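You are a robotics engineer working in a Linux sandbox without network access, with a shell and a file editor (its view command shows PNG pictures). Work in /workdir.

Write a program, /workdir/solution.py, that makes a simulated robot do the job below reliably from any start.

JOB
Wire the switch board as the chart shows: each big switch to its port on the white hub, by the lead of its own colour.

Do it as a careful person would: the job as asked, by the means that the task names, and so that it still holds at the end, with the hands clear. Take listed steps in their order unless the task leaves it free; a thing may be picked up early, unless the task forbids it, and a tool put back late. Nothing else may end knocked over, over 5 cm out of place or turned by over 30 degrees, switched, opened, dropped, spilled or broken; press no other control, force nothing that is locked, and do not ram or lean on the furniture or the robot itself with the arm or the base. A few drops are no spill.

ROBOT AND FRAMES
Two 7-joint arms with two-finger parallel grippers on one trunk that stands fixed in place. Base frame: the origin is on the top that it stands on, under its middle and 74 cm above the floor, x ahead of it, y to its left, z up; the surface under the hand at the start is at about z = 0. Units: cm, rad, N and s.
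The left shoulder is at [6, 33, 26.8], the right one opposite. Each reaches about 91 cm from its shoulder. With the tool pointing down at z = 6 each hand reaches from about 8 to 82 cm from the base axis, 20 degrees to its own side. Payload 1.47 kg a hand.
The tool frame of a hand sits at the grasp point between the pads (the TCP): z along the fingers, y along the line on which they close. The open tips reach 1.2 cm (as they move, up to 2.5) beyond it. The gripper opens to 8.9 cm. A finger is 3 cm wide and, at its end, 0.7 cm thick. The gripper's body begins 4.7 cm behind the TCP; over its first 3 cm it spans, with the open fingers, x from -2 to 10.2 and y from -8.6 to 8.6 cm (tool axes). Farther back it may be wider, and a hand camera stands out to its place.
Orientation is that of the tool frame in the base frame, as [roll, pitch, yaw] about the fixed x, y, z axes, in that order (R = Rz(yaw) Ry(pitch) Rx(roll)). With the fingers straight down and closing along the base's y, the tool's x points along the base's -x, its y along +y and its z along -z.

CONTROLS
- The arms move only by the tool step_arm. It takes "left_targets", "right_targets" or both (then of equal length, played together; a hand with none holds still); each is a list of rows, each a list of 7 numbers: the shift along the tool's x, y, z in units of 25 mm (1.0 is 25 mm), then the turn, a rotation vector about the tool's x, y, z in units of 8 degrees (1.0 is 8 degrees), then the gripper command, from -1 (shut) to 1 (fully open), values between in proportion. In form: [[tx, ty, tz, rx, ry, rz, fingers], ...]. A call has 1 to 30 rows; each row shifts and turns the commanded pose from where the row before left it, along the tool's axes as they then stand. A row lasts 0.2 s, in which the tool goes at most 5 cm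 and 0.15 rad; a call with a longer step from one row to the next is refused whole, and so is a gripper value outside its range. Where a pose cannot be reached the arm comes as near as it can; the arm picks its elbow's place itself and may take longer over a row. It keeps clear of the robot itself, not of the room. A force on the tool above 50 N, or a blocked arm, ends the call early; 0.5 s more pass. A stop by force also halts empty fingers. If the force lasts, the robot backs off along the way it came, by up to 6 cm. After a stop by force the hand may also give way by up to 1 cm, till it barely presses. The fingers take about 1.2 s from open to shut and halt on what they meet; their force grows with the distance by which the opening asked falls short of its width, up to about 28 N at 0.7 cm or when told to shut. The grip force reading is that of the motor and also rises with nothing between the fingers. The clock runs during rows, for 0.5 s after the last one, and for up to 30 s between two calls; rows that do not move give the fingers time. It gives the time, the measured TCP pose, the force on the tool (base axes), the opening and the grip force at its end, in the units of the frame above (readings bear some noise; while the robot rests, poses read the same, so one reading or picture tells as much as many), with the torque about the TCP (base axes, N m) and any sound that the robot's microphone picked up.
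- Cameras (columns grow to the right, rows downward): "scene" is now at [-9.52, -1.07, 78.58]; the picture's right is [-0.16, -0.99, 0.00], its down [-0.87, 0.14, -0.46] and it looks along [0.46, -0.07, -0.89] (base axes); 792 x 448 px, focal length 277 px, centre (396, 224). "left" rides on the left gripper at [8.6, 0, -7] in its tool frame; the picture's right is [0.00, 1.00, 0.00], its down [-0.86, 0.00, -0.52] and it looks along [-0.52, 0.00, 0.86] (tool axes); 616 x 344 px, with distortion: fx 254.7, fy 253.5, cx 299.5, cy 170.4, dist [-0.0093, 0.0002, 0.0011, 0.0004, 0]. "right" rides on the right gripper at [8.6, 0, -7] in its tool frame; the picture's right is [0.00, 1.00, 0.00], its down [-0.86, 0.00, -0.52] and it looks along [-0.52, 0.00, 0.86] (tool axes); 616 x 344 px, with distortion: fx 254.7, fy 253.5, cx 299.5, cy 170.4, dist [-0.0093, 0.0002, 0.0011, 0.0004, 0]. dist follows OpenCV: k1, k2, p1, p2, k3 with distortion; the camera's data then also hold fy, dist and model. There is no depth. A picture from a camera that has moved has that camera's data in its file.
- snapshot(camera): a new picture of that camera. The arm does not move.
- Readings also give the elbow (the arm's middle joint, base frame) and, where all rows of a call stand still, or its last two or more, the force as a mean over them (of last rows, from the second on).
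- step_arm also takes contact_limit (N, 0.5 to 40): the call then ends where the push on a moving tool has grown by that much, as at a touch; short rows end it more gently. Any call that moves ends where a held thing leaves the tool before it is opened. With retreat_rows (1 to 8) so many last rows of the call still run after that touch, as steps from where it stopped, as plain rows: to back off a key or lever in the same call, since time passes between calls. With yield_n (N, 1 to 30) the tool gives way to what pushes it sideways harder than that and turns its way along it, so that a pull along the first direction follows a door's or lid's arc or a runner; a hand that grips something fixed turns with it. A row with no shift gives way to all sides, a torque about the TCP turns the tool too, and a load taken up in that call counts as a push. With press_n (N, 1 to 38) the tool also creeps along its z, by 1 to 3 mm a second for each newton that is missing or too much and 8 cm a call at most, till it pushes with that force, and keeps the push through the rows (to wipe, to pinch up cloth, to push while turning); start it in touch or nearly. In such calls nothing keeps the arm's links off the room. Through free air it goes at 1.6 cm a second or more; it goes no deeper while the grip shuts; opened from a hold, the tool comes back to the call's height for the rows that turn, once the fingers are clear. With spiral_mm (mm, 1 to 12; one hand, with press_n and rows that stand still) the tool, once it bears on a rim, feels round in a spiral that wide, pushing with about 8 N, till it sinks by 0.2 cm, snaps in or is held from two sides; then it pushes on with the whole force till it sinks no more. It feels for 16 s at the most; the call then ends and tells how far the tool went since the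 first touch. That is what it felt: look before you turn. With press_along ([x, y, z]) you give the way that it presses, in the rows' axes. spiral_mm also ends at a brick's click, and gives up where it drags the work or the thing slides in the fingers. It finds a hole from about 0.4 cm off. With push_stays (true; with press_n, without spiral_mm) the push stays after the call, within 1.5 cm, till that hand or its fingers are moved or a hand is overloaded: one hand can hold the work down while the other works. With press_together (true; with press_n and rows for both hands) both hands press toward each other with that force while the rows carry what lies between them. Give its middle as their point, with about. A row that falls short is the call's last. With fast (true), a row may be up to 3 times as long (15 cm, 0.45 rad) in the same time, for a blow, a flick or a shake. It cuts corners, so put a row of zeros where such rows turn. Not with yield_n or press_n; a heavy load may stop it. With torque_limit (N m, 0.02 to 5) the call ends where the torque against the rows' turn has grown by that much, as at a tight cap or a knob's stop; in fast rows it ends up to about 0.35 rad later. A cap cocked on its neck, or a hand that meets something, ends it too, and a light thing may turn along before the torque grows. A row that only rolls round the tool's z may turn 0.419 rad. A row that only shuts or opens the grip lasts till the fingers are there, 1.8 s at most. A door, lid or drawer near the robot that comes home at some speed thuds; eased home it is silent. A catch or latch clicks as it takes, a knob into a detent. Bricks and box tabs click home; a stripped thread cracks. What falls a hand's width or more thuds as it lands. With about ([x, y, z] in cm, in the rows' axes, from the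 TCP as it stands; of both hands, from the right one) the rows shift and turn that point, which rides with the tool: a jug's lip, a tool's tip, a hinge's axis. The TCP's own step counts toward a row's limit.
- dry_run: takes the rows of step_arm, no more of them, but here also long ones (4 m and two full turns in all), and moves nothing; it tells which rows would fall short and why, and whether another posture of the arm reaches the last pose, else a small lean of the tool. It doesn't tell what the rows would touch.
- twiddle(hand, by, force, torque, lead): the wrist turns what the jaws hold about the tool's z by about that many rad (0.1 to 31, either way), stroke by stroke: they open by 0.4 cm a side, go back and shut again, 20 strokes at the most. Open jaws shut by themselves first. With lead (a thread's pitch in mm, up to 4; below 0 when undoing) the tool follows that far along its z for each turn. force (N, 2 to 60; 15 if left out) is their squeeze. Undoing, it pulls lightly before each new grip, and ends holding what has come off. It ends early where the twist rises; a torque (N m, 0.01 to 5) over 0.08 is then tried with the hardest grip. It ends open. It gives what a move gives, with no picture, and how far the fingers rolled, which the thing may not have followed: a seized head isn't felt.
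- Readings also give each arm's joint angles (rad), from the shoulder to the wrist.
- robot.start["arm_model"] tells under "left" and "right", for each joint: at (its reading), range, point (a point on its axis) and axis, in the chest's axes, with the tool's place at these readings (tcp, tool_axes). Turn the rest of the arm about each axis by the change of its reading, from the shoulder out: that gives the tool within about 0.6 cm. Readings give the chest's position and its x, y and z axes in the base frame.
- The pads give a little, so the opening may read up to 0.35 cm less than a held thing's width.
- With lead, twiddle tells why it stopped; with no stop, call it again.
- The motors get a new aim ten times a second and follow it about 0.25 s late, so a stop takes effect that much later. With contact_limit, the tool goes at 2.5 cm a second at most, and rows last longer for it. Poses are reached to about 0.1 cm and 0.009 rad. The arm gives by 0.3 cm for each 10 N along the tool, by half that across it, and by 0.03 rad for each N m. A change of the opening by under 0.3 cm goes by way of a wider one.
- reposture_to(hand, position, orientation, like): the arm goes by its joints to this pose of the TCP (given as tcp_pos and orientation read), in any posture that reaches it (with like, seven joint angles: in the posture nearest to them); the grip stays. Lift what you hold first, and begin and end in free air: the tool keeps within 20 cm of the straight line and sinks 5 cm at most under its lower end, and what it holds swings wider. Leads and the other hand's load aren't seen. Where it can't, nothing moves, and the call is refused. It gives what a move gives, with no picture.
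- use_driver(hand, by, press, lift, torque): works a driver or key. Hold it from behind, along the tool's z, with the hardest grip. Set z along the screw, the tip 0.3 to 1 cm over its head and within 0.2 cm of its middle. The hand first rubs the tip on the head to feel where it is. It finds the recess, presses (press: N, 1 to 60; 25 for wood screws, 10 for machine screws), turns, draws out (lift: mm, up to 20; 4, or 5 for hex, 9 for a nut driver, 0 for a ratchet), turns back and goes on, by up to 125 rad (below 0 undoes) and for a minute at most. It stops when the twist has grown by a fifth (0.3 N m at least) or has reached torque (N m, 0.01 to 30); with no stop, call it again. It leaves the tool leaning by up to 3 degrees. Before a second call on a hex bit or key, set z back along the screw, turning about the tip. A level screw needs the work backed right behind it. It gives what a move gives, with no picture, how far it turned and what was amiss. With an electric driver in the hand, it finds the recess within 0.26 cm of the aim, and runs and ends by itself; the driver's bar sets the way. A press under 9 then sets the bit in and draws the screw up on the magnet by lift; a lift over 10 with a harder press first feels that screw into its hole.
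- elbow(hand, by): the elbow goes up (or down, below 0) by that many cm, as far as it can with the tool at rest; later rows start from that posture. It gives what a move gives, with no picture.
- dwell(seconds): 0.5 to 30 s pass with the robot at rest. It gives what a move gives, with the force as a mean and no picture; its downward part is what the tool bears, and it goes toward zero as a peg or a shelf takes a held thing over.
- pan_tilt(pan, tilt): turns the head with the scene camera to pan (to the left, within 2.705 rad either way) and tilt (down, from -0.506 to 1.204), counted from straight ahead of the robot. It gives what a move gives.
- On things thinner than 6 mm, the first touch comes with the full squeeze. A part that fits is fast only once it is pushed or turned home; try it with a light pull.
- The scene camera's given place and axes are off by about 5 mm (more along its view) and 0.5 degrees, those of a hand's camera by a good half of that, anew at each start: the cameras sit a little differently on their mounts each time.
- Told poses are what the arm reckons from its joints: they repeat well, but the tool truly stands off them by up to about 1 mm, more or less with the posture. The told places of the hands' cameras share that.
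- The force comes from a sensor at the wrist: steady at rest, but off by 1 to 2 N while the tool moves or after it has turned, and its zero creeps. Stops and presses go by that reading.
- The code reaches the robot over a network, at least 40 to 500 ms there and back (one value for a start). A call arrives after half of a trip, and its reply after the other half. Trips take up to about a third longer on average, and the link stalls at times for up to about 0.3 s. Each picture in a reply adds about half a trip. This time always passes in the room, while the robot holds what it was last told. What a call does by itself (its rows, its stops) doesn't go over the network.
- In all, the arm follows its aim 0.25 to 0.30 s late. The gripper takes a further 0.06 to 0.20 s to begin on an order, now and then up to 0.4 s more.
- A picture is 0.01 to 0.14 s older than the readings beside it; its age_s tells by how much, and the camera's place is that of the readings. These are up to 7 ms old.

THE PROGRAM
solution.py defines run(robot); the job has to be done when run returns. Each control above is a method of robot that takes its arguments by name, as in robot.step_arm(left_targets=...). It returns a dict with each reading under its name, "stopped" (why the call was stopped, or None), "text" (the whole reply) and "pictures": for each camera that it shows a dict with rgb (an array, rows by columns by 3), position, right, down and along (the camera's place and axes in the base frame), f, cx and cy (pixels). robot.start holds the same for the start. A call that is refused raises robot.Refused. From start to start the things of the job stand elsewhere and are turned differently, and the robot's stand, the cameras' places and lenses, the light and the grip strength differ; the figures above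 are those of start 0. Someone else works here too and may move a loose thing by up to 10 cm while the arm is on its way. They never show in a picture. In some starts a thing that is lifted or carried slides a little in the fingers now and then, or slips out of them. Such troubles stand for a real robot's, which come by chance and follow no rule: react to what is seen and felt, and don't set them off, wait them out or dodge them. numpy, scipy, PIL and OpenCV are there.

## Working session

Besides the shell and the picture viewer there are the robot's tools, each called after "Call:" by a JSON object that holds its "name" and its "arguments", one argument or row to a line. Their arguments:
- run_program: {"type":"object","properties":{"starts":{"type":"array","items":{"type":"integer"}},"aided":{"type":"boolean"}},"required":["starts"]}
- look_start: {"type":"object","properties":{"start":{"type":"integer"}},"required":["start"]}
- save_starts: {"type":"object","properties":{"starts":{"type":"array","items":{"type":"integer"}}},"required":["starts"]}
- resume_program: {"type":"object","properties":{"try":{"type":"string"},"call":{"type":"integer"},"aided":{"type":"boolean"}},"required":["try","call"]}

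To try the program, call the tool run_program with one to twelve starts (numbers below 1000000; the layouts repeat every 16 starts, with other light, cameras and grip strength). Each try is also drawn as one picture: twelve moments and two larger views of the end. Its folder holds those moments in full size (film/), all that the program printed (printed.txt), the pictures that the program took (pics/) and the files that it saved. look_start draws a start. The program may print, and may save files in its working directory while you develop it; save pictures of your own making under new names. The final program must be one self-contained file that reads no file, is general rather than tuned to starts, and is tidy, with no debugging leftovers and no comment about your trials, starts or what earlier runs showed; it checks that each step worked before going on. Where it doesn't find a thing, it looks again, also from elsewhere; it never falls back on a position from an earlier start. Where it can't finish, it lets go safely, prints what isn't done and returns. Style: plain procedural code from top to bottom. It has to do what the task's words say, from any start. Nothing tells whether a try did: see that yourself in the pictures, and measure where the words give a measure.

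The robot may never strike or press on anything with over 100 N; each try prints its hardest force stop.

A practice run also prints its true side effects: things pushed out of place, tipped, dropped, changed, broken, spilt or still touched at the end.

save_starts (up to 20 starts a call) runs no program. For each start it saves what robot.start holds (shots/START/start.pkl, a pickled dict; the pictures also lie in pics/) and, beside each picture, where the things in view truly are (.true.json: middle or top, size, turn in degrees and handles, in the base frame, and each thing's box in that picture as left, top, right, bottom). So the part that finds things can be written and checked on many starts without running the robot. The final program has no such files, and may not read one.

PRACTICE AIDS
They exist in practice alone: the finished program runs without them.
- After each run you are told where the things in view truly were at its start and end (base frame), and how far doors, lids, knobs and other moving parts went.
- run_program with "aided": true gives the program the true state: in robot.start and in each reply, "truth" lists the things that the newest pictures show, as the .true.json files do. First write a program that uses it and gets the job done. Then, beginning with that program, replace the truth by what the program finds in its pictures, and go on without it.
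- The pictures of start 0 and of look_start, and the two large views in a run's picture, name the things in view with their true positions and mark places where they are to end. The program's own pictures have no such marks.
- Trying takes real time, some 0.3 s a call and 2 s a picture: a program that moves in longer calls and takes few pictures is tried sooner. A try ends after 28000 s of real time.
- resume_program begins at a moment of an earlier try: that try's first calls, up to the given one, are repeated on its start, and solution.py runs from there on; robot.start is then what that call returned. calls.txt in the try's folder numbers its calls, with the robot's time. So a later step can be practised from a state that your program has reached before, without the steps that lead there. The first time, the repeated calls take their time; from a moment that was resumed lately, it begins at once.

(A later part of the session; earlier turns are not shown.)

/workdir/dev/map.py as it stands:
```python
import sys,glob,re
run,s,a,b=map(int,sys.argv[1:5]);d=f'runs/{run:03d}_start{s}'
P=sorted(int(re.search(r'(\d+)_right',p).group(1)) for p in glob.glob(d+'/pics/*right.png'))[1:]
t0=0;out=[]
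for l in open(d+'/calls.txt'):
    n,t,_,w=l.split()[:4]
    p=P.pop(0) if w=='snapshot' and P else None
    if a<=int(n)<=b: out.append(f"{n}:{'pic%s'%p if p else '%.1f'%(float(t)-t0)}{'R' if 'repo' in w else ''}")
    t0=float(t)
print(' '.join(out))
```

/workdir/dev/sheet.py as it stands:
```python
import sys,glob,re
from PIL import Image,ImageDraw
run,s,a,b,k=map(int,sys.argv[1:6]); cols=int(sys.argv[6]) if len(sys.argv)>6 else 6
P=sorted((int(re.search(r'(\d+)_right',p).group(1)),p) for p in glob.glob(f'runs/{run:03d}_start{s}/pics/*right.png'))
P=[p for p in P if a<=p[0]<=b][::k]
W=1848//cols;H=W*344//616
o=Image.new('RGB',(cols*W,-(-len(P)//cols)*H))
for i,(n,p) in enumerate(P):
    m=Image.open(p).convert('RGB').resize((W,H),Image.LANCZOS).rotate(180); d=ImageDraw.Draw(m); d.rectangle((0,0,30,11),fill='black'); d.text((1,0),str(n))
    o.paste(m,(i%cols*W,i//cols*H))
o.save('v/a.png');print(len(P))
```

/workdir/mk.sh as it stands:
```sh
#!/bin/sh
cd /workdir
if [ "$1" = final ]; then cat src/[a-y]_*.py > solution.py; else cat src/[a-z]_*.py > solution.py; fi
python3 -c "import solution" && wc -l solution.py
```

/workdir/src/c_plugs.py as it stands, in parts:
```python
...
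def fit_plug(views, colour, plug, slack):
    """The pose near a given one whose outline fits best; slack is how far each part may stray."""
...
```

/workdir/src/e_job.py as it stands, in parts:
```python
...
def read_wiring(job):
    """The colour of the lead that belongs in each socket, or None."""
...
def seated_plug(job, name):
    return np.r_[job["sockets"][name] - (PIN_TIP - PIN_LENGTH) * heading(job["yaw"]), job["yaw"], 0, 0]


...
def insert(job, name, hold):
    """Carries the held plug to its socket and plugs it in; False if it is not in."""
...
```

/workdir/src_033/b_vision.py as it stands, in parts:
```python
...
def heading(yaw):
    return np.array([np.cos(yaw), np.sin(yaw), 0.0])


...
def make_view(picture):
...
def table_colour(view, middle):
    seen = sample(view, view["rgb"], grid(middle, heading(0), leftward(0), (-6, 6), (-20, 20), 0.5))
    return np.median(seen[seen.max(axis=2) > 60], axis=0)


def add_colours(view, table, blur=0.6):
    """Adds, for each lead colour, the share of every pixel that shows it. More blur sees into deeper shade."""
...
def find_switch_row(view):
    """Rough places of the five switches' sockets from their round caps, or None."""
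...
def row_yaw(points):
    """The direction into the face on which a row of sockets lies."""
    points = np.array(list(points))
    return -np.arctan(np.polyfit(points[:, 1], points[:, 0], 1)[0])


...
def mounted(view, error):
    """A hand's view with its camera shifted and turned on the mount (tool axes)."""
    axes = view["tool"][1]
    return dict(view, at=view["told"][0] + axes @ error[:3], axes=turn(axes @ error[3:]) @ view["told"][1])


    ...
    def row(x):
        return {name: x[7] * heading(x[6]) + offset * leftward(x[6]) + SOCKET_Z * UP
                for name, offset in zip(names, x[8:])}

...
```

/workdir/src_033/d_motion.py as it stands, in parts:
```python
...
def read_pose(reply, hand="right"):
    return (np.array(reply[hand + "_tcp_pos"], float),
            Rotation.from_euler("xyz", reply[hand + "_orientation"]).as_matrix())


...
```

View /workdir/v/a.png

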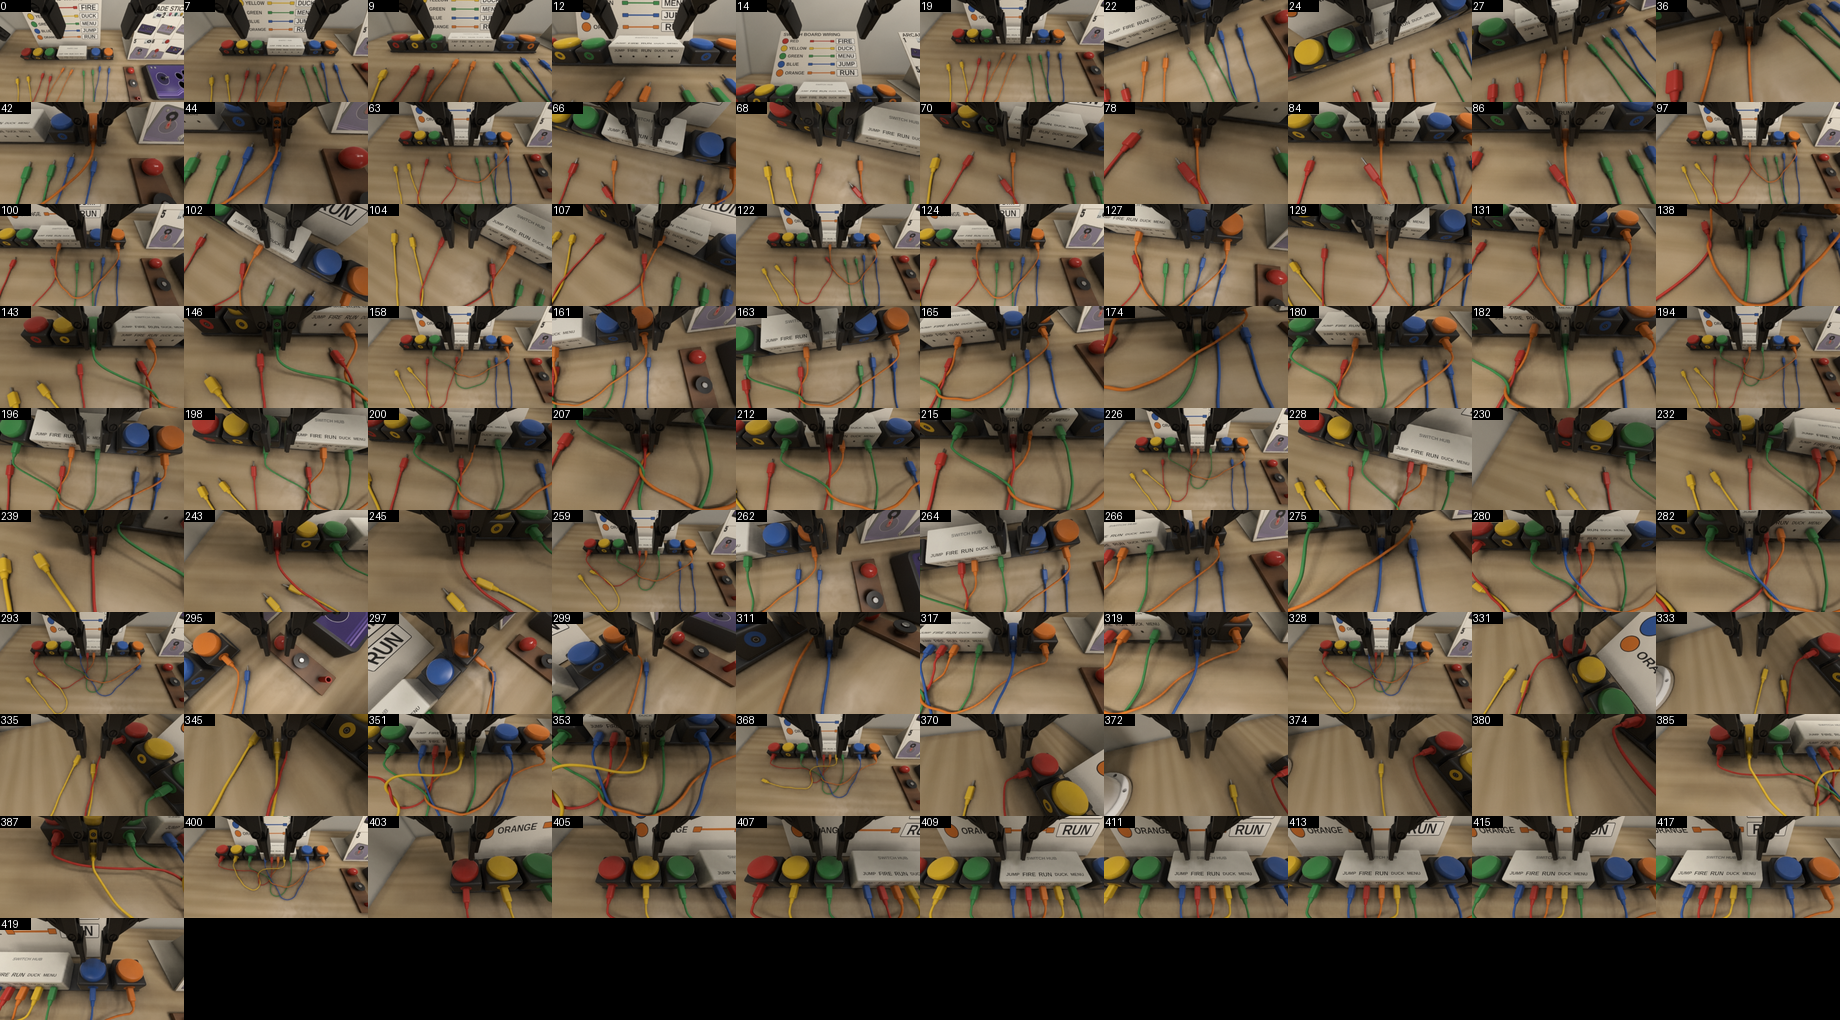

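```bash
cd /workdir && cp solution.py solution_036.py && rm -rf src_036 && cp -r src src_036 && python dev/map.py 35 128 185 373; cat > dev/peek2.py <<'E'
import numpy as np
def run(robot):
    print([l for l in robot.start["text"].split("\n") if not l.startswith(("left","chest","head","right_elbow","right joints"))])
    r = robot.snapshot(camera="right")
    for t in r["truth"]:
        if "plug" in t["name"] or "board" in t["name"]: print(t["name"], np.round(t["centre"], 3), {k: v for k, v in t.items() if k not in ("name", "centre", "box", "size")})
E
cp dev/peek2.py solution.py
```

```text
185:2.1 186:1.2R 187:1.3 188:pic226 189:4.4 190:pic228 191:3.4 192:pic230 193:2.7 194:pic232 195:2.8 196:5.7 197:1.1 198:1.5 199:1.3 200:pic239 201:1.6 202:3.9 203:5.5 204:pic243 205:2.8 206:pic245 207:1.7 208:3.1 209:2.8 210:1.5 211:1.2 212:1.7 213:3.2 214:1.3 215:4.9 216:3.2 217:1.2R 218:1.3 219:pic259 220:4.2 221:pic262 222:2.3 223:pic264 224:2.0 225:pic266 226:3.0 227:4.3 228:1.9 229:1.5 230:1.6 231:1.5 232:1.5 233:pic275 234:1.5 235:1.9 236:3.8 237:9.7 238:pic280 239:2.7 240:pic282 241:1.7 242:1.1 243:3.1 244:3.6 245:1.5 246:4.8 247:2.3 248:1.2R 249:1.3 250:pic293 251:4.2 252:pic295 253:3.1 254:pic297 255:2.8 256:pic299 257:4.0 258:4.3 259:1.7 260:1.5 261:1.5 262:1.2 263:1.1 264:1.1 265:1.3 266:2.1 267:pic311 268:1.5 269:1.7 270:4.6 271:4.3 272:pic317 273:2.8 274:pic319 275:1.8 276:3.0 277:3.1 278:1.8 279:4.9 280:2.7 281:1.2R 282:1.3 283:pic328 284:3.8 285:pic331 286:2.5 287:pic333 288:2.7 289:pic335 290:2.9 291:4.5 292:2.1 293:1.6 294:2.3 295:1.2 296:1.1 297:1.3 298:1.6 299:pic345 300:1.5 301:2.2 302:5.0 303:12.4 304:pic351 305:2.6 306:pic353 307:1.7 308:2.2 309:3.5 310:2.6 311:1.5 312:1.1 313:1.8 314:3.3 315:1.5 316:4.7 317:2.1 318:1.2R 319:1.3 320:pic368 321:4.0 322:pic370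 323:2.5 324:pic372 325:2.1 326:pic374 327:2.1 328:4.9 329:1.1 330:1.6 331:1.5 332:pic380 333:1.5 334:5.3 335:5.4 336:pic385 337:2.9 338:pic387 339:1.6 340:3.0 341:2.7 342:1.6 343:1.1 344:1.5 345:3.2 346:1.6 347:4.9 348:2.7 349:1.4R 350:1.4 351:pic400 352:3.6 353:pic403 354:2.7 355:pic405 356:2.0 357:pic407 358:2.9 359:pic409 360:1.8 361:pic411 362:1.8 363:pic413 364:1.8 365:pic415 366:1.9 367:pic417 368:2.0 369:pic419 370:2.0 371:pic421 372:4.3 373:1.6R
```

Call:
{"name": "resume_program", "arguments": {
  "try": "035_start128",
  "call": 187,
  "aided": true
}}

```text
start 128: the program ran to its end; ended at 385 s after 1 calls; force stops 0; side effects: none; picture: runs/037_start128/film.png
truly, at the start (base frame, cm): yellow lead middle [24.0, 17.6, 0.3]; yellow plug middle [34.1, 25.5, 0.6], turned 121.0 degrees; yellow plug middle [35.3, 20.1, 0.6], turned 119.0 degrees; red lead middle [24.5, 10.4, 0.4]; red plug middle [37.2, 12.7, 0.6], turned 93.0 degrees; red plug middle [35.6, 8.0, 0.6], turned 95.0 degrees; orange lead middle [28.7, 3.3, 0.3]; orange plug middle [40.5, 2.0, 0.6], turned 70.0 degrees; orange plug middle [39.5, -3.2, 0.6], turned 68.0 degrees; green lead middle [27.2, -13.6, 0.4]; green plug middle [38.8, -10.2, 0.6], turned 97.0 degrees; green plug middle [39.4, -15.5, 0.6], turned 91.0 degrees; blue lead middle [29.2, -20.0, 0.3]; blue plug middle [41.4, -19.5, 0.6], turned 82.0 degrees; blue plug middle [40.4, -24.9, 0.6], turned 79.0 degrees; switch board middle [50.8, -0.1, 3.1], turned -89.0 degrees
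truly, at the end (base frame, cm): yellow lead middle [27.2, 13.6, 0.3]; yellow plug middle [33.8, 25.2, 0.6], turned 137.0 degrees; yellow plug middle [35.8, 20.4, 0.6], turned 145.0 degrees; red lead middle [32.0, 5.0, 0.8]; red plug middle [41.0, 13.7, 0.6], turned 104.0 degrees; red plug middle [45.5, -0.1, 3.3], turned 91.0 degrees; orange lead middle [37.0, -10.3, 1.9]; orange plug middle [45.7, -3.1, 3.3], turned 91.0 degrees; orange plug middle [45.9, -24.6, 3.3], turned 90.0 degrees; green lead middle [35.9, -1.6, 1.7]; green plug middle [45.6, 10.3, 3.3], turned 91.0 degrees; green plug middle [45.7, -9.1, 3.3], turned 91.0 degrees; blue lead middle [29.2, -20.0, 0.3]; blue plug middle [41.4, -19.5, 0.6], turned 82.0 degrees; blue plug middle [40.4, -24.9, 0.6], turned 79.0 degrees; switch board middle [50.8, -0.1, 3.1], turned -89.0 degrees
['t: 384.0', 'right_tcp_pos: [31.98, -3.38, 24.97]', 'right_orientation: [-3.141, 0.002, -3.136]', 'right_wrist_force: [0.0, 0.0, 0.0]', 'right_moment: [0.01, 0.0, 0.01]', 'right_finger_gap: 2.31', 'right_grip_force: 0.0', 'right_joint angles: [-1.03, 0.621, 2.1, 2.224, -0.55, 1.307, -1.826]']
yellow plug [33.8 25.2  0.6] {'yaw': 137.0, 'tilt': 90, 'foot_top_z': [0.0, 1.2]}
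yellow plug [35.8 20.4  0.6] {'yaw': 145.0, 'tilt': 90, 'foot_top_z': [0.0, 1.2]}
red plug [41.  13.7  0.6] {'yaw': 104.0, 'tilt': 90, 'foot_top_z': [0.0, 1.2]}
red plug [45.5 -0.1  3.3] {'yaw': 91.0, 'tilt': 90, 'foot_top_z': [2.7, 3.9]}
orange plug [45.7 -3.1  3.3] {'yaw': 91.0, 'tilt': 90, 'foot_top_z': [2.6, 3.9]}
orange plug [ 45.9 -24.6   3.3] {'yaw': 90.0, 'tilt': 90, 'foot_top_z': [2.7, 3.9]}
green plug [45.6 10.3  3.3] {'yaw': 91.0, 'tilt': 90, 'foot_top_z': [2.7, 3.9]}
green plug [45.7 -9.1  3.3] {'yaw': 91.0, 'tilt': 90, 'foot_top_z': [2.7, 3.9]}
blue plug [ 41.4 -19.5   0.6] {'yaw': 82.0, 'tilt': 90, 'foot_top_z': [0.0, 1.2]}
blue plug [ 40.4 -24.9   0.6] {'yaw': 79.0, 'tilt': 90, 'foot_top_z': [0.0, 1.2]}
switch board [50.8 -0.1  3.1] {'yaw': -89.0, 'tilt': 0, 'foot_top_z': [0.0, 6.2]}
```

```bash
cd /workdir && python dev/map.py 35 128 168 188; ls -d runs/03[7-9]*; cat runs/037*/printed.txt
```

```text
168:1.1 169:1.3 170:1.5 171:pic207 172:1.5 173:1.9 174:3.7 175:1.8 176:pic212 177:2.8 178:pic215 179:1.7 180:1.1 181:2.8 182:2.6 183:2.0 184:4.5 185:2.1 186:1.2R 187:1.3 188:pic226
runs/037_start128
['t: 384.0', 'right_tcp_pos: [31.98, -3.38, 24.97]', 'right_orientation: [-3.141, 0.002, -3.136]', 'right_wrist_force: [0.0, 0.0, 0.0]', 'right_moment: [0.01, 0.0, 0.01]', 'right_finger_gap: 2.31', 'right_grip_force: 0.0', 'right_joint angles: [-1.03, 0.621, 2.1, 2.224, -0.55, 1.307, -1.826]']
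yellow plug [33.8 25.2  0.6] {'yaw': 137.0, 'tilt': 90, 'foot_top_z': [0.0, 1.2]}
yellow plug [35.8 20.4  0.6] {'yaw': 145.0, 'tilt': 90, 'foot_top_z': [0.0, 1.2]}
red plug [41.  13.7  0.6] {'yaw': 104.0, 'tilt': 90, 'foot_top_z': [0.0, 1.2]}
red plug [45.5 -0.1  3.3] {'yaw': 91.0, 'tilt': 90, 'foot_top_z': [2.7, 3.9]}
orange plug [45.7 -3.1  3.3] {'yaw': 91.0, 'tilt': 90, 'foot_top_z': [2.6, 3.9]}
orange plug [ 45.9 -24.6   3.3] {'yaw': 90.0, 'tilt': 90, 'foot_top_z': [2.7, 3.9]}
green plug [45.6 10.3  3.3] {'yaw': 91.0, 'tilt': 90, 'foot_top_z': [2.7, 3.9]}
green plug [45.7 -9.1  3.3] {'yaw': 91.0, 'tilt': 90, 'foot_top_z': [2.7, 3.9]}
blue plug [ 41.4 -19.5   0.6] {'yaw': 82.0, 'tilt': 90, 'foot_top_z': [0.0, 1.2]}
blue plug [ 40.4 -24.9   0.6] {'yaw': 79.0, 'tilt': 90, 'foot_top_z': [0.0, 1.2]}
switch board [50.8 -0.1  3.1] {'yaw': -89.0, 'tilt': 0, 'foot_top_z': [0.0, 6.2]}
```

Call:
{"name": "resume_program", "arguments": {
  "try": "035_start128",
  "call": 182,
  "aided": true
}}

```text
start 128: the program ran to its end; ended at 374 s after 1 calls; force stops 0; side effects: switch red lead b is still touched; picture: runs/038_start128/film.png
truly, at the start (base frame, cm): yellow lead middle [24.0, 17.6, 0.3]; yellow plug middle [34.1, 25.5, 0.6], turned 121.0 degrees; yellow plug middle [35.3, 20.1, 0.6], turned 119.0 degrees; red lead middle [24.5, 10.4, 0.4]; red plug middle [37.2, 12.7, 0.6], turned 93.0 degrees; red plug middle [35.6, 8.0, 0.6], turned 95.0 degrees; orange lead middle [28.7, 3.3, 0.3]; orange plug middle [40.5, 2.0, 0.6], turned 70.0 degrees; orange plug middle [39.5, -3.2, 0.6], turned 68.0 degrees; green lead middle [27.2, -13.6, 0.4]; green plug middle [38.8, -10.2, 0.6], turned 97.0 degrees; green plug middle [39.4,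 -15.5, 0.6], turned 91.0 degrees; blue lead middle [29.2, -20.0, 0.3]; blue plug middle [41.4, -19.5, 0.6], turned 82.0 degrees; blue plug middle [40.4, -24.9, 0.6], turned 79.0 degrees; switch board middle [50.8, -0.1, 3.1], turned -89.0 degrees
truly, at the end (base frame, cm): yellow lead middle [27.2, 13.6, 0.3]; yellow plug middle [33.8, 25.2, 0.6], turned 137.0 degrees; yellow plug middle [35.8, 20.4, 0.6], turned 145.0 degrees; red lead middle [32.0, 5.0, 0.8]; red plug middle [41.0, 13.7, 0.6], turned 104.0 degrees; red plug middle [45.5, -0.1, 3.3], turned 91.0 degrees; orange lead middle [37.0, -10.3, 1.9]; orange plug middle [45.7, -3.1, 3.3], turned 90.0 degrees; orange plug middle [45.9, -24.6, 3.3], turned 90.0 degrees; green lead middle [35.9, -1.6, 1.7]; green plug middle [45.5, 10.3, 3.3], turned 91.0 degrees; green plug middle [45.7, -9.1, 3.3], turned 91.0 degrees; blue lead middle [29.2, -20.0, 0.3]; blue plug middle [41.4, -19.5, 0.6], turned 82.0 degrees; blue plug middle [40.4, -24.9, 0.6], turned 79.0 degrees; switch board middle [50.8, -0.1, 3.1], turned -89.0 degrees
['t: 372.9', 'right_tcp_pos: [44.37, -0.23, 5.52]', 'right_orientation: [-3.14, 0.007, -3.126]', 'right_wrist_force: [4.7, 1.3, -1.7]', 'right_moment: [0.05, -0.11, 0.04]', 'right_finger_gap: 1.19', 'right_grip_force: 25.9', 'right_joint angles: [-0.305, 0.744, 1.112, 2.044, -0.873, 0.925, -1.866]', 'heard: snap', "stopped in row 9 (right hand): the force on the tool changed by as much as was asked; the commanded pose now lies on the row's line, as far along as the tool got"]
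yellow plug [33.8 25.2  0.6] {'yaw': 137.0, 'tilt': 90, 'foot_top_z': [0.0, 1.2]}
yellow plug [35.8 20.4  0.6] {'yaw': 145.0, 'tilt': 90, 'foot_top_z': [0.0, 1.2]}
red plug [41.  13.7  0.6] {'yaw': 104.0, 'tilt': 90, 'foot_top_z': [0.0, 1.2]}
red plug [45.5 -0.1  3.3] {'yaw': 91.0, 'tilt': 90, 'foot_top_z': [2.7, 3.9]}
orange plug [45.7 -3.1  3.3] {'yaw': 90.0, 'tilt': 90, 'foot_top_z': [2.7, 3.9]}
orange plug [ 45.9 -24.6   3.3] {'yaw': 90.0, 'tilt': 90, 'foot_top_z': [2.7, 3.9]}
green plug [45.6 10.3  3.3] {'yaw': 91.0, 'tilt': 90, 'foot_top_z': [2.7, 3.9]}
green plug [45.7 -9.1  3.3] {'yaw': 91.0, 'tilt': 90, 'foot_top_z': [2.7, 3.9]}
blue plug [ 41.4 -19.5   0.6] {'yaw': 82.0, 'tilt': 90, 'foot_top_z': [0.0, 1.2]}
blue plug [ 40.4 -24.9   0.6] {'yaw': 79.0, 'tilt': 90, 'foot_top_z': [0.0, 1.2]}
switch board [50.8 -0.1  3.1] {'yaw': -89.0, 'tilt': 0, 'foot_top_z': [0.0, 6.2]}
```

Call:
{"name": "resume_program", "arguments": {
  "try": "035_start128",
  "call": 181,
  "aided": true
}}

```text
start 128: the program ran to its end; ended at 371 s after 1 calls; force stops 0; side effects: switch red lead b is still touched; picture: runs/039_start128/film.png
truly, at the start (base frame, cm): yellow lead middle [24.0, 17.6, 0.3]; yellow plug middle [34.1, 25.5, 0.6], turned 121.0 degrees; yellow plug middle [35.3, 20.1, 0.6], turned 119.0 degrees; red lead middle [24.5, 10.4, 0.4]; red plug middle [37.2, 12.7, 0.6], turned 93.0 degrees; red plug middle [35.6, 8.0, 0.6], turned 95.0 degrees; orange lead middle [28.7, 3.3, 0.3]; orange plug middle [40.5, 2.0, 0.6], turned 70.0 degrees; orange plug middle [39.5, -3.2, 0.6], turned 68.0 degrees; green lead middle [27.2, -13.6, 0.4]; green plug middle [38.8, -10.2, 0.6], turned 97.0 degrees; green plug middle [39.4,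 -15.5, 0.6], turned 91.0 degrees; blue lead middle [29.2, -20.0, 0.3]; blue plug middle [41.4, -19.5, 0.6], turned 82.0 degrees; blue plug middle [40.4, -24.9, 0.6], turned 79.0 degrees; switch board middle [50.8, -0.1, 3.1], turned -89.0 degrees
truly, at the end (base frame, cm): yellow lead middle [27.0, 13.8, 0.3]; yellow plug middle [33.8, 25.2, 0.6], turned 136.0 degrees; yellow plug middle [35.8, 20.4, 0.6], turned 144.0 degrees; red lead middle [31.6, 5.1, 0.8]; red plug middle [40.8, 13.6, 0.6], turned 103.0 degrees; red plug middle [45.2, -0.2, 3.3], turned 91.0 degrees; orange lead middle [37.0, -10.3, 1.9]; orange plug middle [45.7, -3.1, 3.3], turned 90.0 degrees; orange plug middle [45.9, -24.6, 3.3], turned 90.0 degrees; green lead middle [35.9, -1.6, 1.8]; green plug middle [45.5, 10.3, 3.3], turned 91.0 degrees; green plug middle [45.7, -9.1, 3.3], turned 91.0 degrees; blue lead middle [29.2, -20.0, 0.3]; blue plug middle [41.4, -19.5, 0.6], turned 82.0 degrees; blue plug middle [40.4, -24.9, 0.6], turned 79.0 degrees; switch board middle [50.8, -0.1, 3.1], turned -89.0 degrees
['t: 370.3', 'right_tcp_pos: [44.03, -0.24, 5.53]', 'right_orientation: [-3.138, 0.005, -3.124]', 'right_wrist_force: [1.6, 0.5, -0.4]', 'right_moment: [0.0, -0.05, 0.02]', 'right_finger_gap: 1.19', 'right_grip_force: 25.9', 'right_joint angles: [-0.309, 0.742, 1.119, 2.051, -0.871, 0.925, -1.861]', "stopped in row 9 (right hand): the force on the tool changed by as much as was asked; the commanded pose now lies on the row's line, as far along as the tool got"]
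yellow plug [33.8 25.2  0.6] {'yaw': 136.0, 'tilt': 90, 'foot_top_z': [0.0, 1.2]}
yellow plug [35.8 20.4  0.6] {'yaw': 144.0, 'tilt': 90, 'foot_top_z': [0.0, 1.2]}
red plug [40.8 13.6  0.6] {'yaw': 103.0, 'tilt': 90, 'foot_top_z': [0.0, 1.2]}
red plug [45.2 -0.2  3.3] {'yaw': 91.0, 'tilt': 89, 'foot_top_z': [2.7, 3.9]}
orange plug [45.7 -3.1  3.3] {'yaw': 90.0, 'tilt': 90, 'foot_top_z': [2.7, 3.9]}
orange plug [ 45.9 -24.6   3.3] {'yaw': 90.0, 'tilt': 90, 'foot_top_z': [2.7, 3.9]}
green plug [45.5 10.3  3.3] {'yaw': 91.0, 'tilt': 90, 'foot_top_z': [2.7, 3.9]}
green plug [45.7 -9.1  3.3] {'yaw': 91.0, 'tilt': 90, 'foot_top_z': [2.7, 3.9]}
blue plug [ 41.4 -19.5   0.6] {'yaw': 82.0, 'tilt': 90, 'foot_top_z': [0.0, 1.2]}
blue plug [ 40.4 -24.9   0.6] {'yaw': 79.0, 'tilt': 90, 'foot_top_z': [0.0, 1.2]}
switch board [50.8 -0.1  3.1] {'yaw': -89.0, 'tilt': 0, 'foot_top_z': [0.0, 6.2]}
```

```bash
cd /workdir && cat > dev/pull.py <<'E'
import numpy as np
from scipy.spatial.transform import Rotation
def run(robot):
    r = robot.start
    def show(r):
        print(r["right_tcp_pos"][0], r["right_wrist_force"], r["right_finger_gap"], [l[:60] for l in r["text"].split("\n") if l.startswith(("heard", "stopped"))])
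    def truth():
        print([(t["name"][:3], round(t["centre"][0], 2)) for t in robot.snapshot(camera="right")["truth"] if "plug" in t["name"] and abs(t["centre"][1]) < 4 or "board" in t["name"]])
    show(r)
    A = Rotation.from_euler("xyz", r["right_orientation"]).as_matrix()
    def go(dx):
        r = robot.step_arm(right_targets=[[*(np.array([dx, 0, 0]) @ A / 2.5), 0, 0, 0, -1]]); show(r); return r
    for i in range(14):
        r = go(-0.06)
        if i % 3 == 2: truth()
    truth()
E
cp dev/pull.py solution.py
```

```text
(no output)
```

Call:
{"name": "resume_program", "arguments": {
  "try": "035_start128",
  "call": 182,
  "aided": true
}}

```text
start 128: the program ran to its end; ended at 392 s after 19 calls; force stops 0; side effects: switch red lead b is still touched; picture: runs/040_start128/film.png
truly, at the start (base frame, cm): yellow lead middle [24.0, 17.6, 0.3]; yellow plug middle [34.1, 25.5, 0.6], turned 121.0 degrees; yellow plug middle [35.3, 20.1, 0.6], turned 119.0 degrees; red lead middle [24.5, 10.4, 0.4]; red plug middle [37.2, 12.7, 0.6], turned 93.0 degrees; red plug middle [35.6, 8.0, 0.6], turned 95.0 degrees; orange lead middle [28.7, 3.3, 0.3]; orange plug middle [40.5, 2.0, 0.6], turned 70.0 degrees; orange plug middle [39.5, -3.2, 0.6], turned 68.0 degrees; green lead middle [27.2, -13.6, 0.4]; green plug middle [38.8, -10.2, 0.6], turned 97.0 degrees; green plug middle [39.4, -15.5, 0.6], turned 91.0 degrees; blue lead middle [29.2, -20.0, 0.3]; blue plug middle [41.4, -19.5, 0.6], turned 82.0 degrees; blue plug middle [40.4, -24.9, 0.6], turned 79.0 degrees; switch board middle [50.8, -0.1, 3.1], turned -89.0 degrees
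truly, at the end (base frame, cm): yellow lead middle [27.2, 13.6, 0.3]; yellow plug middle [33.8, 25.2, 0.6], turned 137.0 degrees; yellow plug middle [35.8, 20.4, 0.6], turned 145.0 degrees; red lead middle [31.4, 5.0, 0.8]; red plug middle [41.0, 13.7, 0.6], turned 104.0 degrees; red plug middle [44.4, -0.2, 3.3], turned 91.0 degrees; orange lead middle [37.0, -10.3, 1.9]; orange plug middle [45.7, -3.1, 3.3], turned 90.0 degrees; orange plug middle [45.9, -24.6, 3.3], turned 90.0 degrees; green lead middle [35.9, -1.7, 1.7]; green plug middle [45.5, 10.3, 3.3], turned 91.0 degrees; green plug middle [45.7, -9.1, 3.3], turned 91.0 degrees; blue lead middle [29.2, -20.0, 0.3]; blue plug middle [41.4, -19.5, 0.6], turned 82.0 degrees; blue plug middle [40.4, -24.9, 0.6], turned 79.0 degrees; switch board middle [50.8, -0.1, 3.1], turned -89.0 degrees
44.37 [4.7, 1.3, -1.7] 1.19 ['heard: snap', 'stopped in row 9 (right hand): the force on the tool changed']
44.36 [6.3, 2.8, -2.3] 1.19 []
44.36 [6.3, 2.8, -2.2] 1.19 []
44.35 [8.1, 3.4, -2.9] 1.19 []
[('red', 45.5), ('ora', 45.7), ('swi', 50.8)]
44.35 [7.7, 3.3, -3.0] 1.19 []
44.25 [7.8, 2.9, -2.9] 1.19 []
44.25 [7.9, 2.9, -2.7] 1.19 []
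[('red', 45.4), ('ora', 45.7), ('swi', 50.8)]
44.14 [8.0, 2.9, -2.4] 1.19 []
43.73 [2.5, 0.6, 0.0] 1.19 []
43.72 [2.4, 0.5, 0.2] 1.19 []
[('red', 44.8), ('ora', 45.7), ('swi', 50.8)]
43.72 [2.5, 0.4, 0.0] 1.19 []
43.63 [2.5, -0.4, 1.6] 1.19 []
43.38 [-0.9, 0.7, 0.7] 1.19 ['heard: pop']
[('red', 44.5), ('ora', 45.7), ('swi', 50.8)]
43.43 [-1.0, 0.0, 2.4] 1.19 []
43.33 [0.0, 0.0, 0.3] 1.19 []
[('red', 44.4), ('ora', 45.7), ('swi', 50.8)]
```

Call:
{"name": "resume_program", "arguments": {
  "try": "035_start128",
  "call": 244,
  "aided": true
}}

```text
start 128: the program ran to its end; ended at 526 s after 19 calls; force stops 0; side effects: switch blue lead a is still touched; picture: runs/041_start128/film.png
truly, at the start (base frame, cm): yellow lead middle [24.0, 17.6, 0.3]; yellow plug middle [34.1, 25.5, 0.6], turned 121.0 degrees; yellow plug middle [35.3, 20.1, 0.6], turned 119.0 degrees; red lead middle [24.5, 10.4, 0.4]; red plug middle [37.2, 12.7, 0.6], turned 93.0 degrees; red plug middle [35.6, 8.0, 0.6], turned 95.0 degrees; orange lead middle [28.7, 3.3, 0.3]; orange plug middle [40.5, 2.0, 0.6], turned 70.0 degrees; orange plug middle [39.5, -3.2, 0.6], turned 68.0 degrees; green lead middle [27.2, -13.6, 0.4]; green plug middle [38.8, -10.2, 0.6], turned 97.0 degrees; green plug middle [39.4, -15.5, 0.6], turned 91.0 degrees; blue lead middle [29.2, -20.0, 0.3]; blue plug middle [41.4, -19.5, 0.6], turned 82.0 degrees; blue plug middle [40.4, -24.9, 0.6], turned 79.0 degrees; switch board middle [50.8, -0.1, 3.1], turned -89.0 degrees
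truly, at the end (base frame, cm): yellow lead middle [28.0, 13.6, 0.4]; yellow plug middle [33.8, 25.2, 0.6], turned 138.0 degrees; yellow plug middle [36.4, 20.9, 0.6], turned 155.0 degrees; red lead middle [35.7, 10.8, 1.4]; red plug middle [45.4, 24.4, 3.3], turned 91.0 degrees; red plug middle [45.5, -0.1, 3.3], turned 91.0 degrees; orange lead middle [37.0, -10.3, 1.8]; orange plug middle [45.7, -3.1, 3.3], turned 90.0 degrees; orange plug middle [45.9, -24.6, 3.3], turned 90.0 degrees; green lead middle [36.0, -1.5, 1.7]; green plug middle [45.5, 10.4, 3.3], turned 91.0 degrees; green plug middle [45.7, -9.1, 3.3], turned 91.0 degrees; blue lead middle [33.8, -8.5, 0.9]; blue plug middle [45.3, 2.9, 3.3], turned 90.0 degrees; blue plug middle [40.7, -24.8, 0.6], turned 43.0 degrees; switch board middle [50.8, -0.1, 3.1], turned -89.0 degrees
44.84 [-0.7, -0.2, 0.2] 1.19 ['heard: snap', 'stopped in row 12 (right hand): the force on the tool change']
44.82 [-0.5, -0.4, 0.1] 1.19 []
44.82 [2.0, 0.1, -0.4] 1.19 []
44.82 [2.6, 0.1, -0.6] 1.19 []
[('red', 45.5), ('ora', 45.7), ('blu', 45.6), ('swi', 50.8)]
44.81 [5.2, 2.5, -2.1] 1.19 []
44.81 [5.5, 2.6, -2.0] 1.19 []
44.8 [7.0, 3.0, -2.8] 1.19 []
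[('red', 45.5), ('ora', 45.7), ('blu', 45.6), ('swi', 50.8)]
44.79 [8.0, 3.2, -2.9] 1.19 []
44.78 [7.9, 3.1, -3.0] 1.19 []
44.68 [8.1, 3.1, -2.9] 1.19 []
[('red', 45.5), ('ora', 45.7), ('blu', 45.5), ('swi', 50.8)]
44.67 [8.1, 2.8, -2.7] 1.19 []
44.56 [8.1, 2.7, -2.9] 1.19 []
44.56 [8.0, 2.8, -2.6] 1.19 []
[('red', 45.5), ('ora', 45.7), ('blu', 45.4), ('swi', 50.8)]
44.43 [8.1, 2.9, -3.0] 1.19 []
44.43 [8.1, 2.7, -2.7] 1.19 []
[('red', 45.5), ('ora', 45.7), ('blu', 45.3), ('swi', 50.8)]
```

```bash
cd /workdir && ./mk.sh final && cat runs/035_start128/pics/007_right.json; echo; cat start0/pics/000_right.json; echo; cat > dev/flush.py <<'E'
import sys,glob,re,json,numpy as np
sys.path.insert(0,'/workdir')
from PIL import Image
import solution_036 as S
import pickle
st=pickle.load(open(glob.glob('/workdir/shots/*/start.pkl')[0],'rb'))
p0,A0=S.read_pose(st); v0=S.make_view(st['pictures']['right'])
OFF=(v0['at']-p0)@A0; ROT=A0.T@v0['axes']
def pics(d): return [p for _,p in sorted((int(re.search(r'(\d+)_right',p).group(1)),p) for p in glob.glob(d+'/pics/*right.png'))]
def load(job,p,gap):
    j=json.load(open(p[:-3]+'json')); j['rgb']=np.array(Image.open(p).convert('RGB'))
    v=S.make_view(j); A=v['axes']@ROT.T
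    v.update(told=(v['at'],v['axes']),tool=(v['at']-A@OFF,A),gap=gap)
    if job['table'] is None: job['table']=S.table_colour(v,v['tool'][0]*S.LEVEL)
    return S.add_colours(S.mounted(v,job['mount']),job['table'])
def setup(d):
    P=pics(d); job={'table':None,'mount':np.zeros(6)}
    j=json.load(open(d+'/pics/000_scene.json')); j['rgb']=np.array(Image.open(d+'/pics/000_scene.png').convert('RGB'))
    v=S.make_view(j); row=S.find_switch_row(S.add_colours(v,S.table_colour(v,25*S.heading(0))))
    job.update(sockets=row,yaw=S.row_yaw(row.values()))
    it=iter(P[1:]); S.look_at_board=lambda job,*a: load(job,next(it),8.88); S.go_home=lambda job:None
    job['wiring']=S.read_wiring(job)
    return job,P
def one(d):
    job,P=setup(d); out=[]
    for name,p in zip(sorted(job['wiring'],key=lambda n:-job['sockets'][n][1]),P[-10:]):
        home=S.seated_plug(job,name); f=S.fit_plug([load(job,p,2.3)],job['wiring'][name],home,(1,0.1,0,0,0,0.5))
        out.append((home-f)[:3]@S.heading(job['yaw']))
    return d+' '+' '.join('%5.2f'%x for x in out)
if __name__=='__main__':
    for r in sys.argv[1:]:
        for d in sorted(glob.glob('runs/%03d_start*'%int(r))): print(one(d))
E
python dev/flush.py 35 36
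```

```text
1210 solution.py
{"position": [23.24, 0.2, 29.15], "right": [-0.0061, 1.0, -0.0007], "down": [0.736, 0.005, 0.677], "along": [0.6769, 0.0036, -0.736], "f": 254.7, "cx": 299.5, "cy": 170.4, "fy": 253.5, "dist": [-0.0093, 0.0002, 0.0011, 0.0004, 0], "model": "radial", "age_s": 0.02}
{"position": [33.41, -19.44, 35.65], "right": [-0.0023, 1.0, -0.0006], "down": [0.857, 0.0022, 0.5154], "along": [0.5154, 0.0007, -0.857], "f": 254.7, "cx": 299.5, "cy": 170.4, "fy": 253.5, "dist": [-0.0093, 0.0002, 0.0011, 0.0004, 0], "model": "radial", "age_s": 0.117}
runs/035_start128 -0.22 -0.23 -0.18  0.01  0.18  0.05  0.06  0.03 -0.18 -0.23
runs/035_start129 -0.23 -0.16 -0.13 -0.00 -0.00  0.02  0.01  0.02 -0.11 -0.16
runs/035_start130 -0.35 -0.30 -0.27 -0.06  0.06 -0.02 -0.04 -0.03 -0.17 -0.25
runs/035_start131 -0.23 -0.24 -0.21  0.07  0.01  0.03  0.04 -0.01 -0.19 -0.23
runs/035_start132 -0.15 -0.16 -0.14 -0.01  0.01  0.01  0.01  0.01 -0.17 -0.19
runs/035_start133 -0.33 -0.33 -0.27 -0.04 -0.01 -0.03 -0.03 -0.03 -0.08 -0.19
runs/035_start134 -0.35 -0.19 -0.25 -0.06 -0.03 -0.03 -0.03 -0.04 -0.28 -0.31
runs/035_start135 -0.46 -0.19 -0.16 -0.02  0.02  0.12  0.03  0.01 -0.08 -0.19
runs/036_start136 -0.33 -0.25 -0.29 -0.09 -0.06 -0.08 -0.06 -0.07 -0.19 -0.25
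runs/036_start137 -0.31 -0.36 -0.28 -0.11 -0.07 -0.05 -0.03 -0.05 -0.16 -0.21
runs/036_start138 -0.55 -0.47 -0.41 -0.17 -0.10 -0.05 -0.06 -0.07 -0.14 -0.22
runs/036_start139 -0.34 -0.40 -0.37 -0.11 -0.10 -0.06 -0.10 -0.08 -0.24 -0.29
runs/036_start140 -0.23 -0.27 -0.26 -0.09 -0.04 -0.01  0.01 -0.03 -0.23 -0.24Traceback (most recent call last):
  File "/workdir/dev/flush.py", line 32, in <module>
    for d in sorted(glob.glob('runs/%03d_start*'%int(r))): print(one(d))
                                                                 ~~~^^^
  File "/workdir/dev/flush.py", line 26, in one
    for name,p in zip(sorted(job['wiring'],key=lambda n:-job['sockets'][n][1]),P[-10:]):
                      ~~~~~~^^^^^^^^^^^^^^^^^^^^^^^^^^^^^^^^^^^^^^^^^^^^^^^^^^
TypeError: 'NoneType' object is not iterable
```

```bash
cd /workdir && grep -h "heard: .*snap" runs/03[134]_start*/log.txt | python -c "
import sys,re,numpy as np
F=[];S=[]
for l in sys.stdin:
    F.append(float(re.search(r'F \[\s*([-\d.]+)',l).group(1))); S.append('stopped' in l)
F=np.array(F);S=np.array(S);print(len(F),S.sum());print(np.sort(F[S]));print(np.sort(F[~S]))"
```

```text
160 72
[-1.4 -1.3 -1.3 -1.3 -1.2 -1.2 -1.1 -1.  -1.  -1.  -1.  -1.  -1.  -0.9
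 -0.9 -0.9 -0.9 -0.8 -0.8 -0.8 -0.8 -0.8 -0.7 -0.7 -0.7 -0.7 -0.6 -0.6
 -0.6 -0.6 -0.6 -0.6 -0.5 -0.5 -0.5 -0.5 -0.5 -0.5 -0.4 -0.4 -0.4 -0.4
 -0.4 -0.4 -0.3 -0.3 -0.3 -0.3 -0.3 -0.3 -0.3 -0.3 -0.2 -0.2 -0.2 -0.2
 -0.2 -0.1 -0.1 -0.1  0.   0.   0.1  0.1  0.1  0.3  0.3  0.8  2.2  3.6
  4.   4.1]
[-17.1 -16.2 -16.2 -13.9 -13.4 -12.6 -12.3 -12.3 -12.1 -12.  -12.  -11.9
 -11.9 -11.9 -11.8 -11.8 -11.8 -11.7 -11.7 -11.6 -11.6 -11.6 -11.5 -11.5
 -11.4 -11.4 -11.3 -11.3 -11.3 -11.3 -11.1 -11.  -10.9 -10.9 -10.9 -10.9
 -10.9 -10.8 -10.8 -10.8 -10.7 -10.6 -10.5 -10.5 -10.5 -10.4 -10.4 -10.4
 -10.4 -10.4 -10.4 -10.3 -10.2 -10.1 -10.1 -10.  -10.  -10.  -10.   -9.8
  -9.8  -9.8  -9.8  -9.8  -9.6  -9.5  -9.5  -9.5  -9.4  -9.4  -9.3  -9.2
  -9.2  -9.1  -9.   -8.9  -8.7  -8.7  -8.5  -8.5  -8.4  -8.3  -8.1  -8.
  -8.   -7.7  -7.5  -3.4]
```

```bash
cd /workdir && sed -e 's/for i in range(14):/for i in range(12):/; s/go(-0.06)/go(0.1)/' dev/pull.py > solution.py; python dev/sheet.py 36 141 0 40 1 4; cat dev/ed.py; grep -B8 -A4 -h -E "F \[ *(4\.1|4\. |3\.6|2\.2).*heard: .*snap" runs/03[134]_start*/log.txt | cut -c1-230
```

```text
15
def sub(path, old, new):
    path='src/'+{'a':'a_head','b':'b_vision','c':'c_plugs','d':'d_motion','e':'e_job','z':'z_dev'}[path]+'.py'
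    s=open(path).read(); assert s.count(old)==1,(path,old,s.count(old)); open(path,'w').write(s.replace(old,new))
def fn(path, name, new):
    import re
    path='src/'+{'a':'a_head','b':'b_vision','c':'c_plugs','d':'d_motion','e':'e_job','z':'z_dev'}[path]+'.py'
    s=open(path).read(); m=re.search(r'^def '+name+r'\(.*?(?=\n\n\n|\n?\Z)',s,re.S|re.M); assert m,name
    open(path,'w').write(s[:m.start()]+new.strip('\n')+s[m.end():] if new else s[:m.start()]+s[m.end()+3:])
  look 121 insert
  #122 t 222.30 [37.07 -8.02  5.36] R[-0. -0.  0.] F [ 0.   0.1 -0.1] gap 1.20 j [-0.8  0.7  1.4 -1.  -1.8] {contact_limit:5}
  look 123 insert
  > check_hold  <view 123> green ([-0.6   0.    2.07], [-1. -0.  0.])
  < check_hold ([-0.6   0.    2.07], [-1. -0.  0.]) 
  #124 t 223.80 [38.04 -7.91  5.38] R[-0. -0.  0.] F [ 0.1  0.3 -0.2] gap 1.20 j [-0.7  0.7  1.4 -1.  -1.8] {contact_limit:6}
  > push_home  [41.95 -7.94  3.31] [-3.35  0.    2.07]
   #125 t 226.20 [39.3  -7.96  5.36] R[ 0.  0. -0.] F [ 0.   0.1 -0.6] gap 1.20 j [-0.7  0.7  1.4 -1.  -1.8] {contact_limit:7} stopped in row 9 (right hand): the force on the tool changed by as much as was asked; the commanded pos
   #126 t 228.70 [39.69 -7.94  5.41] R[-0.    0.01 -0.  ] F [ 4.   0.8 -1.4] gap 1.20 j [-0.7  0.7  1.4 -1.  -1.8] {contact_limit:14} heard: snap stopped in row 9 (right hand): the force on the tool changed by as much as was asked
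  < push_home True 
 < insert True 
< plug_in True 
> let_go 
--
  < check_hold ([-0.56  0.    2.29], [-1. -0.  0.]) 
  #295 t 571.60 [42.31 35.82  5.18] R[-0.01 -0.    0.54] F [-0.1  0.  -0.2] gap 1.22 j [ 0.4  1.4  1.2 -1.2 -1.7] {contact_limit:6}
  > push_home  [46.21 36.9   3.24] [-3.31  0.    2.29]
   #296 t 574.40 [43.71 35.79  5.15] R[-0.01  0.    0.54] F [-1.1  0.  -1.3] gap 1.22 j [ 0.5  1.4  1.2 -1.1 -1.8] {contact_limit:7} stopped in row 10 (right hand): the force on the tool changed by as much as was asked; the comman
   #297 t 577.40 [43.86 35.82  5.13] R[-0.01  0.    0.53] F [-0.4  0.4 -0.9] gap 1.22 j [ 0.5  1.4  1.2 -1.1 -1.8] {contact_limit:14} stopped in row 11 (right hand): the force on the tool changed by as much as was asked; the comma
   #298 t 578.40 [43.84 35.79  5.23] R[-0.01 -0.    0.54] F [0.1 0.  0.1] gap 1.73 j [ 0.5  1.4  1.2 -1.1 -1.8] {}
   #299 t 579.20 [43.73 35.77  5.2 ] R[-0.01 -0.    0.54] F [0.1 0.  0. ] gap 1.73 j [ 0.5  1.4  1.2 -1.1 -1.7] {}
   #300 t 580.40 [43.74 35.77  5.21] R[-0.01 -0.    0.54] F [ 0.2 -0.1  0.1] gap 1.22 j [ 0.5  1.4  1.2 -1.1 -1.7] {}
   #301 t 583.00 [44.07 35.75  5.2 ] R[-0.01 -0.01  0.54] F [4.1 4.  0.2] gap 1.22 j [ 0.5  1.4  1.2 -1.1 -1.8] {contact_limit:15} heard: snap stopped in row 10 (right hand): the force on the tool changed by as much as was asked; 
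  < push_home True 
 < insert True 
< plug_in True 
> let_go 
--
  > check_hold  <view 294> blue ([-0.6  -0.    2.32], [-1.  0.  0.])
  < check_hold ([-0.6   0.    2.32], [-1.  0.  0.]) 
  #295 t 544.00 [ 43.11 -17.2    5.55] R[0.01 0.   0.  ] F [-0.2  0.5  0.2] gap 1.19 j [-1.   0.9  1.5 -1.1 -2. ] {contact_limit:6}
  #296 t 545.00 [ 43.09 -17.17   5.66] R[0.01 0.   0.  ] F [-0.1  0.3  0.2] gap 1.19 j [-1.1  0.9  1.5 -1.1 -2. ] {}
  #297 t 545.90 [ 43.1  -17.17   5.66] R[0.01 0.   0.  ] F [ 0.   0.2 -0.2] gap 1.19 j [-1.1  0.9  1.5 -1.1 -2. ] {}
  #298 t 546.90 [ 43.21 -17.29   5.54] R[0.01 0.   0.  ] F [-0.5  0.5 -0.1] gap 1.19 j [-1.   0.9  1.5 -1.1 -2. ] {}
  > push_home  [ 47.06 -17.17   3.29] [-3.35  0.    2.32]
   #299 t 549.00 [ 44.09 -17.15   5.6 ] R[ 0.01 -0.    0.  ] F [ 2.7  2.5 -1.6] gap 1.19 j [-1.   0.9  1.4 -1.1 -2. ] {contact_limit:7} stopped in row 7 (right hand): the force on the tool changed by as much as was asked; the comm
   #300 t 556.10 [ 45.   -17.15   5.7 ] R[0.01 0.01 0.01] F [ 2.2  0.5 -0.9] gap 1.19 j [-1.   0.9  1.4 -1.1 -2. ] {press_n:9, spiral_mm:6, press_along:(-1.00, 0.00, 0.00)} the right tool went since the first touch: [0.56, -0.01, 
   #301 t 558.30 [ 45.02 -17.13   5.7 ] R[0.01 0.02 0.  ] F [ 0.1 -0.1  0. ] gap 1.19 j [-1.   0.9  1.4 -1.1 -2. ] {contact_limit:14} stopped in row 7 (right hand): the force on the tool changed by as much as was asked; the comman
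  < push_home True 
 < insert True 
< plug_in True 
--
  look 319 insert
  #320 t 651.60 [41.   12.47  5.55] R[-0.01 -0.    0.  ] F [-0.5  0.3 -0.1] gap 1.20 j [ 0.   1.   1.1 -1.  -1.6] {contact_limit:5}
  look 321 insert
  > check_hold  <view 321> red ([-0.59  0.    2.27], [-1. -0.  0.])
  < check_hold ([-0.59  0.    2.27], [-1. -0.  0.]) 
  #322 t 653.40 [41.83 12.51  5.57] R[-0.01  0.01 -0.  ] F [-0.4 -0.3 -0.2] gap 1.20 j [ 0.   1.   1.1 -1.  -1.7] {contact_limit:6}
  > push_home  [45.85 12.47  3.3 ] [-3.34  0.    2.27]
   #323 t 656.20 [43.36 12.44  5.59] R[-0.01  0.    0.  ] F [ 0.8  0.5 -0.6] gap 1.20 j [ 0.1  1.   1.1 -1.  -1.7] {contact_limit:7} stopped in row 10 (right hand): the force on the tool changed by as much as was asked; the comman
   #324 t 659.20 [43.83 12.44  5.63] R[-0.    0.01 -0.  ] F [ 3.6  1.3 -0.9] gap 1.20 j [ 0.1  1.   1.1 -1.  -1.7] {contact_limit:14} heard: snap stopped in row 11 (right hand): the force on the tool changed by as much as was aske
  < push_home True 
 < insert True 
< plug_in True 
> let_go 
```

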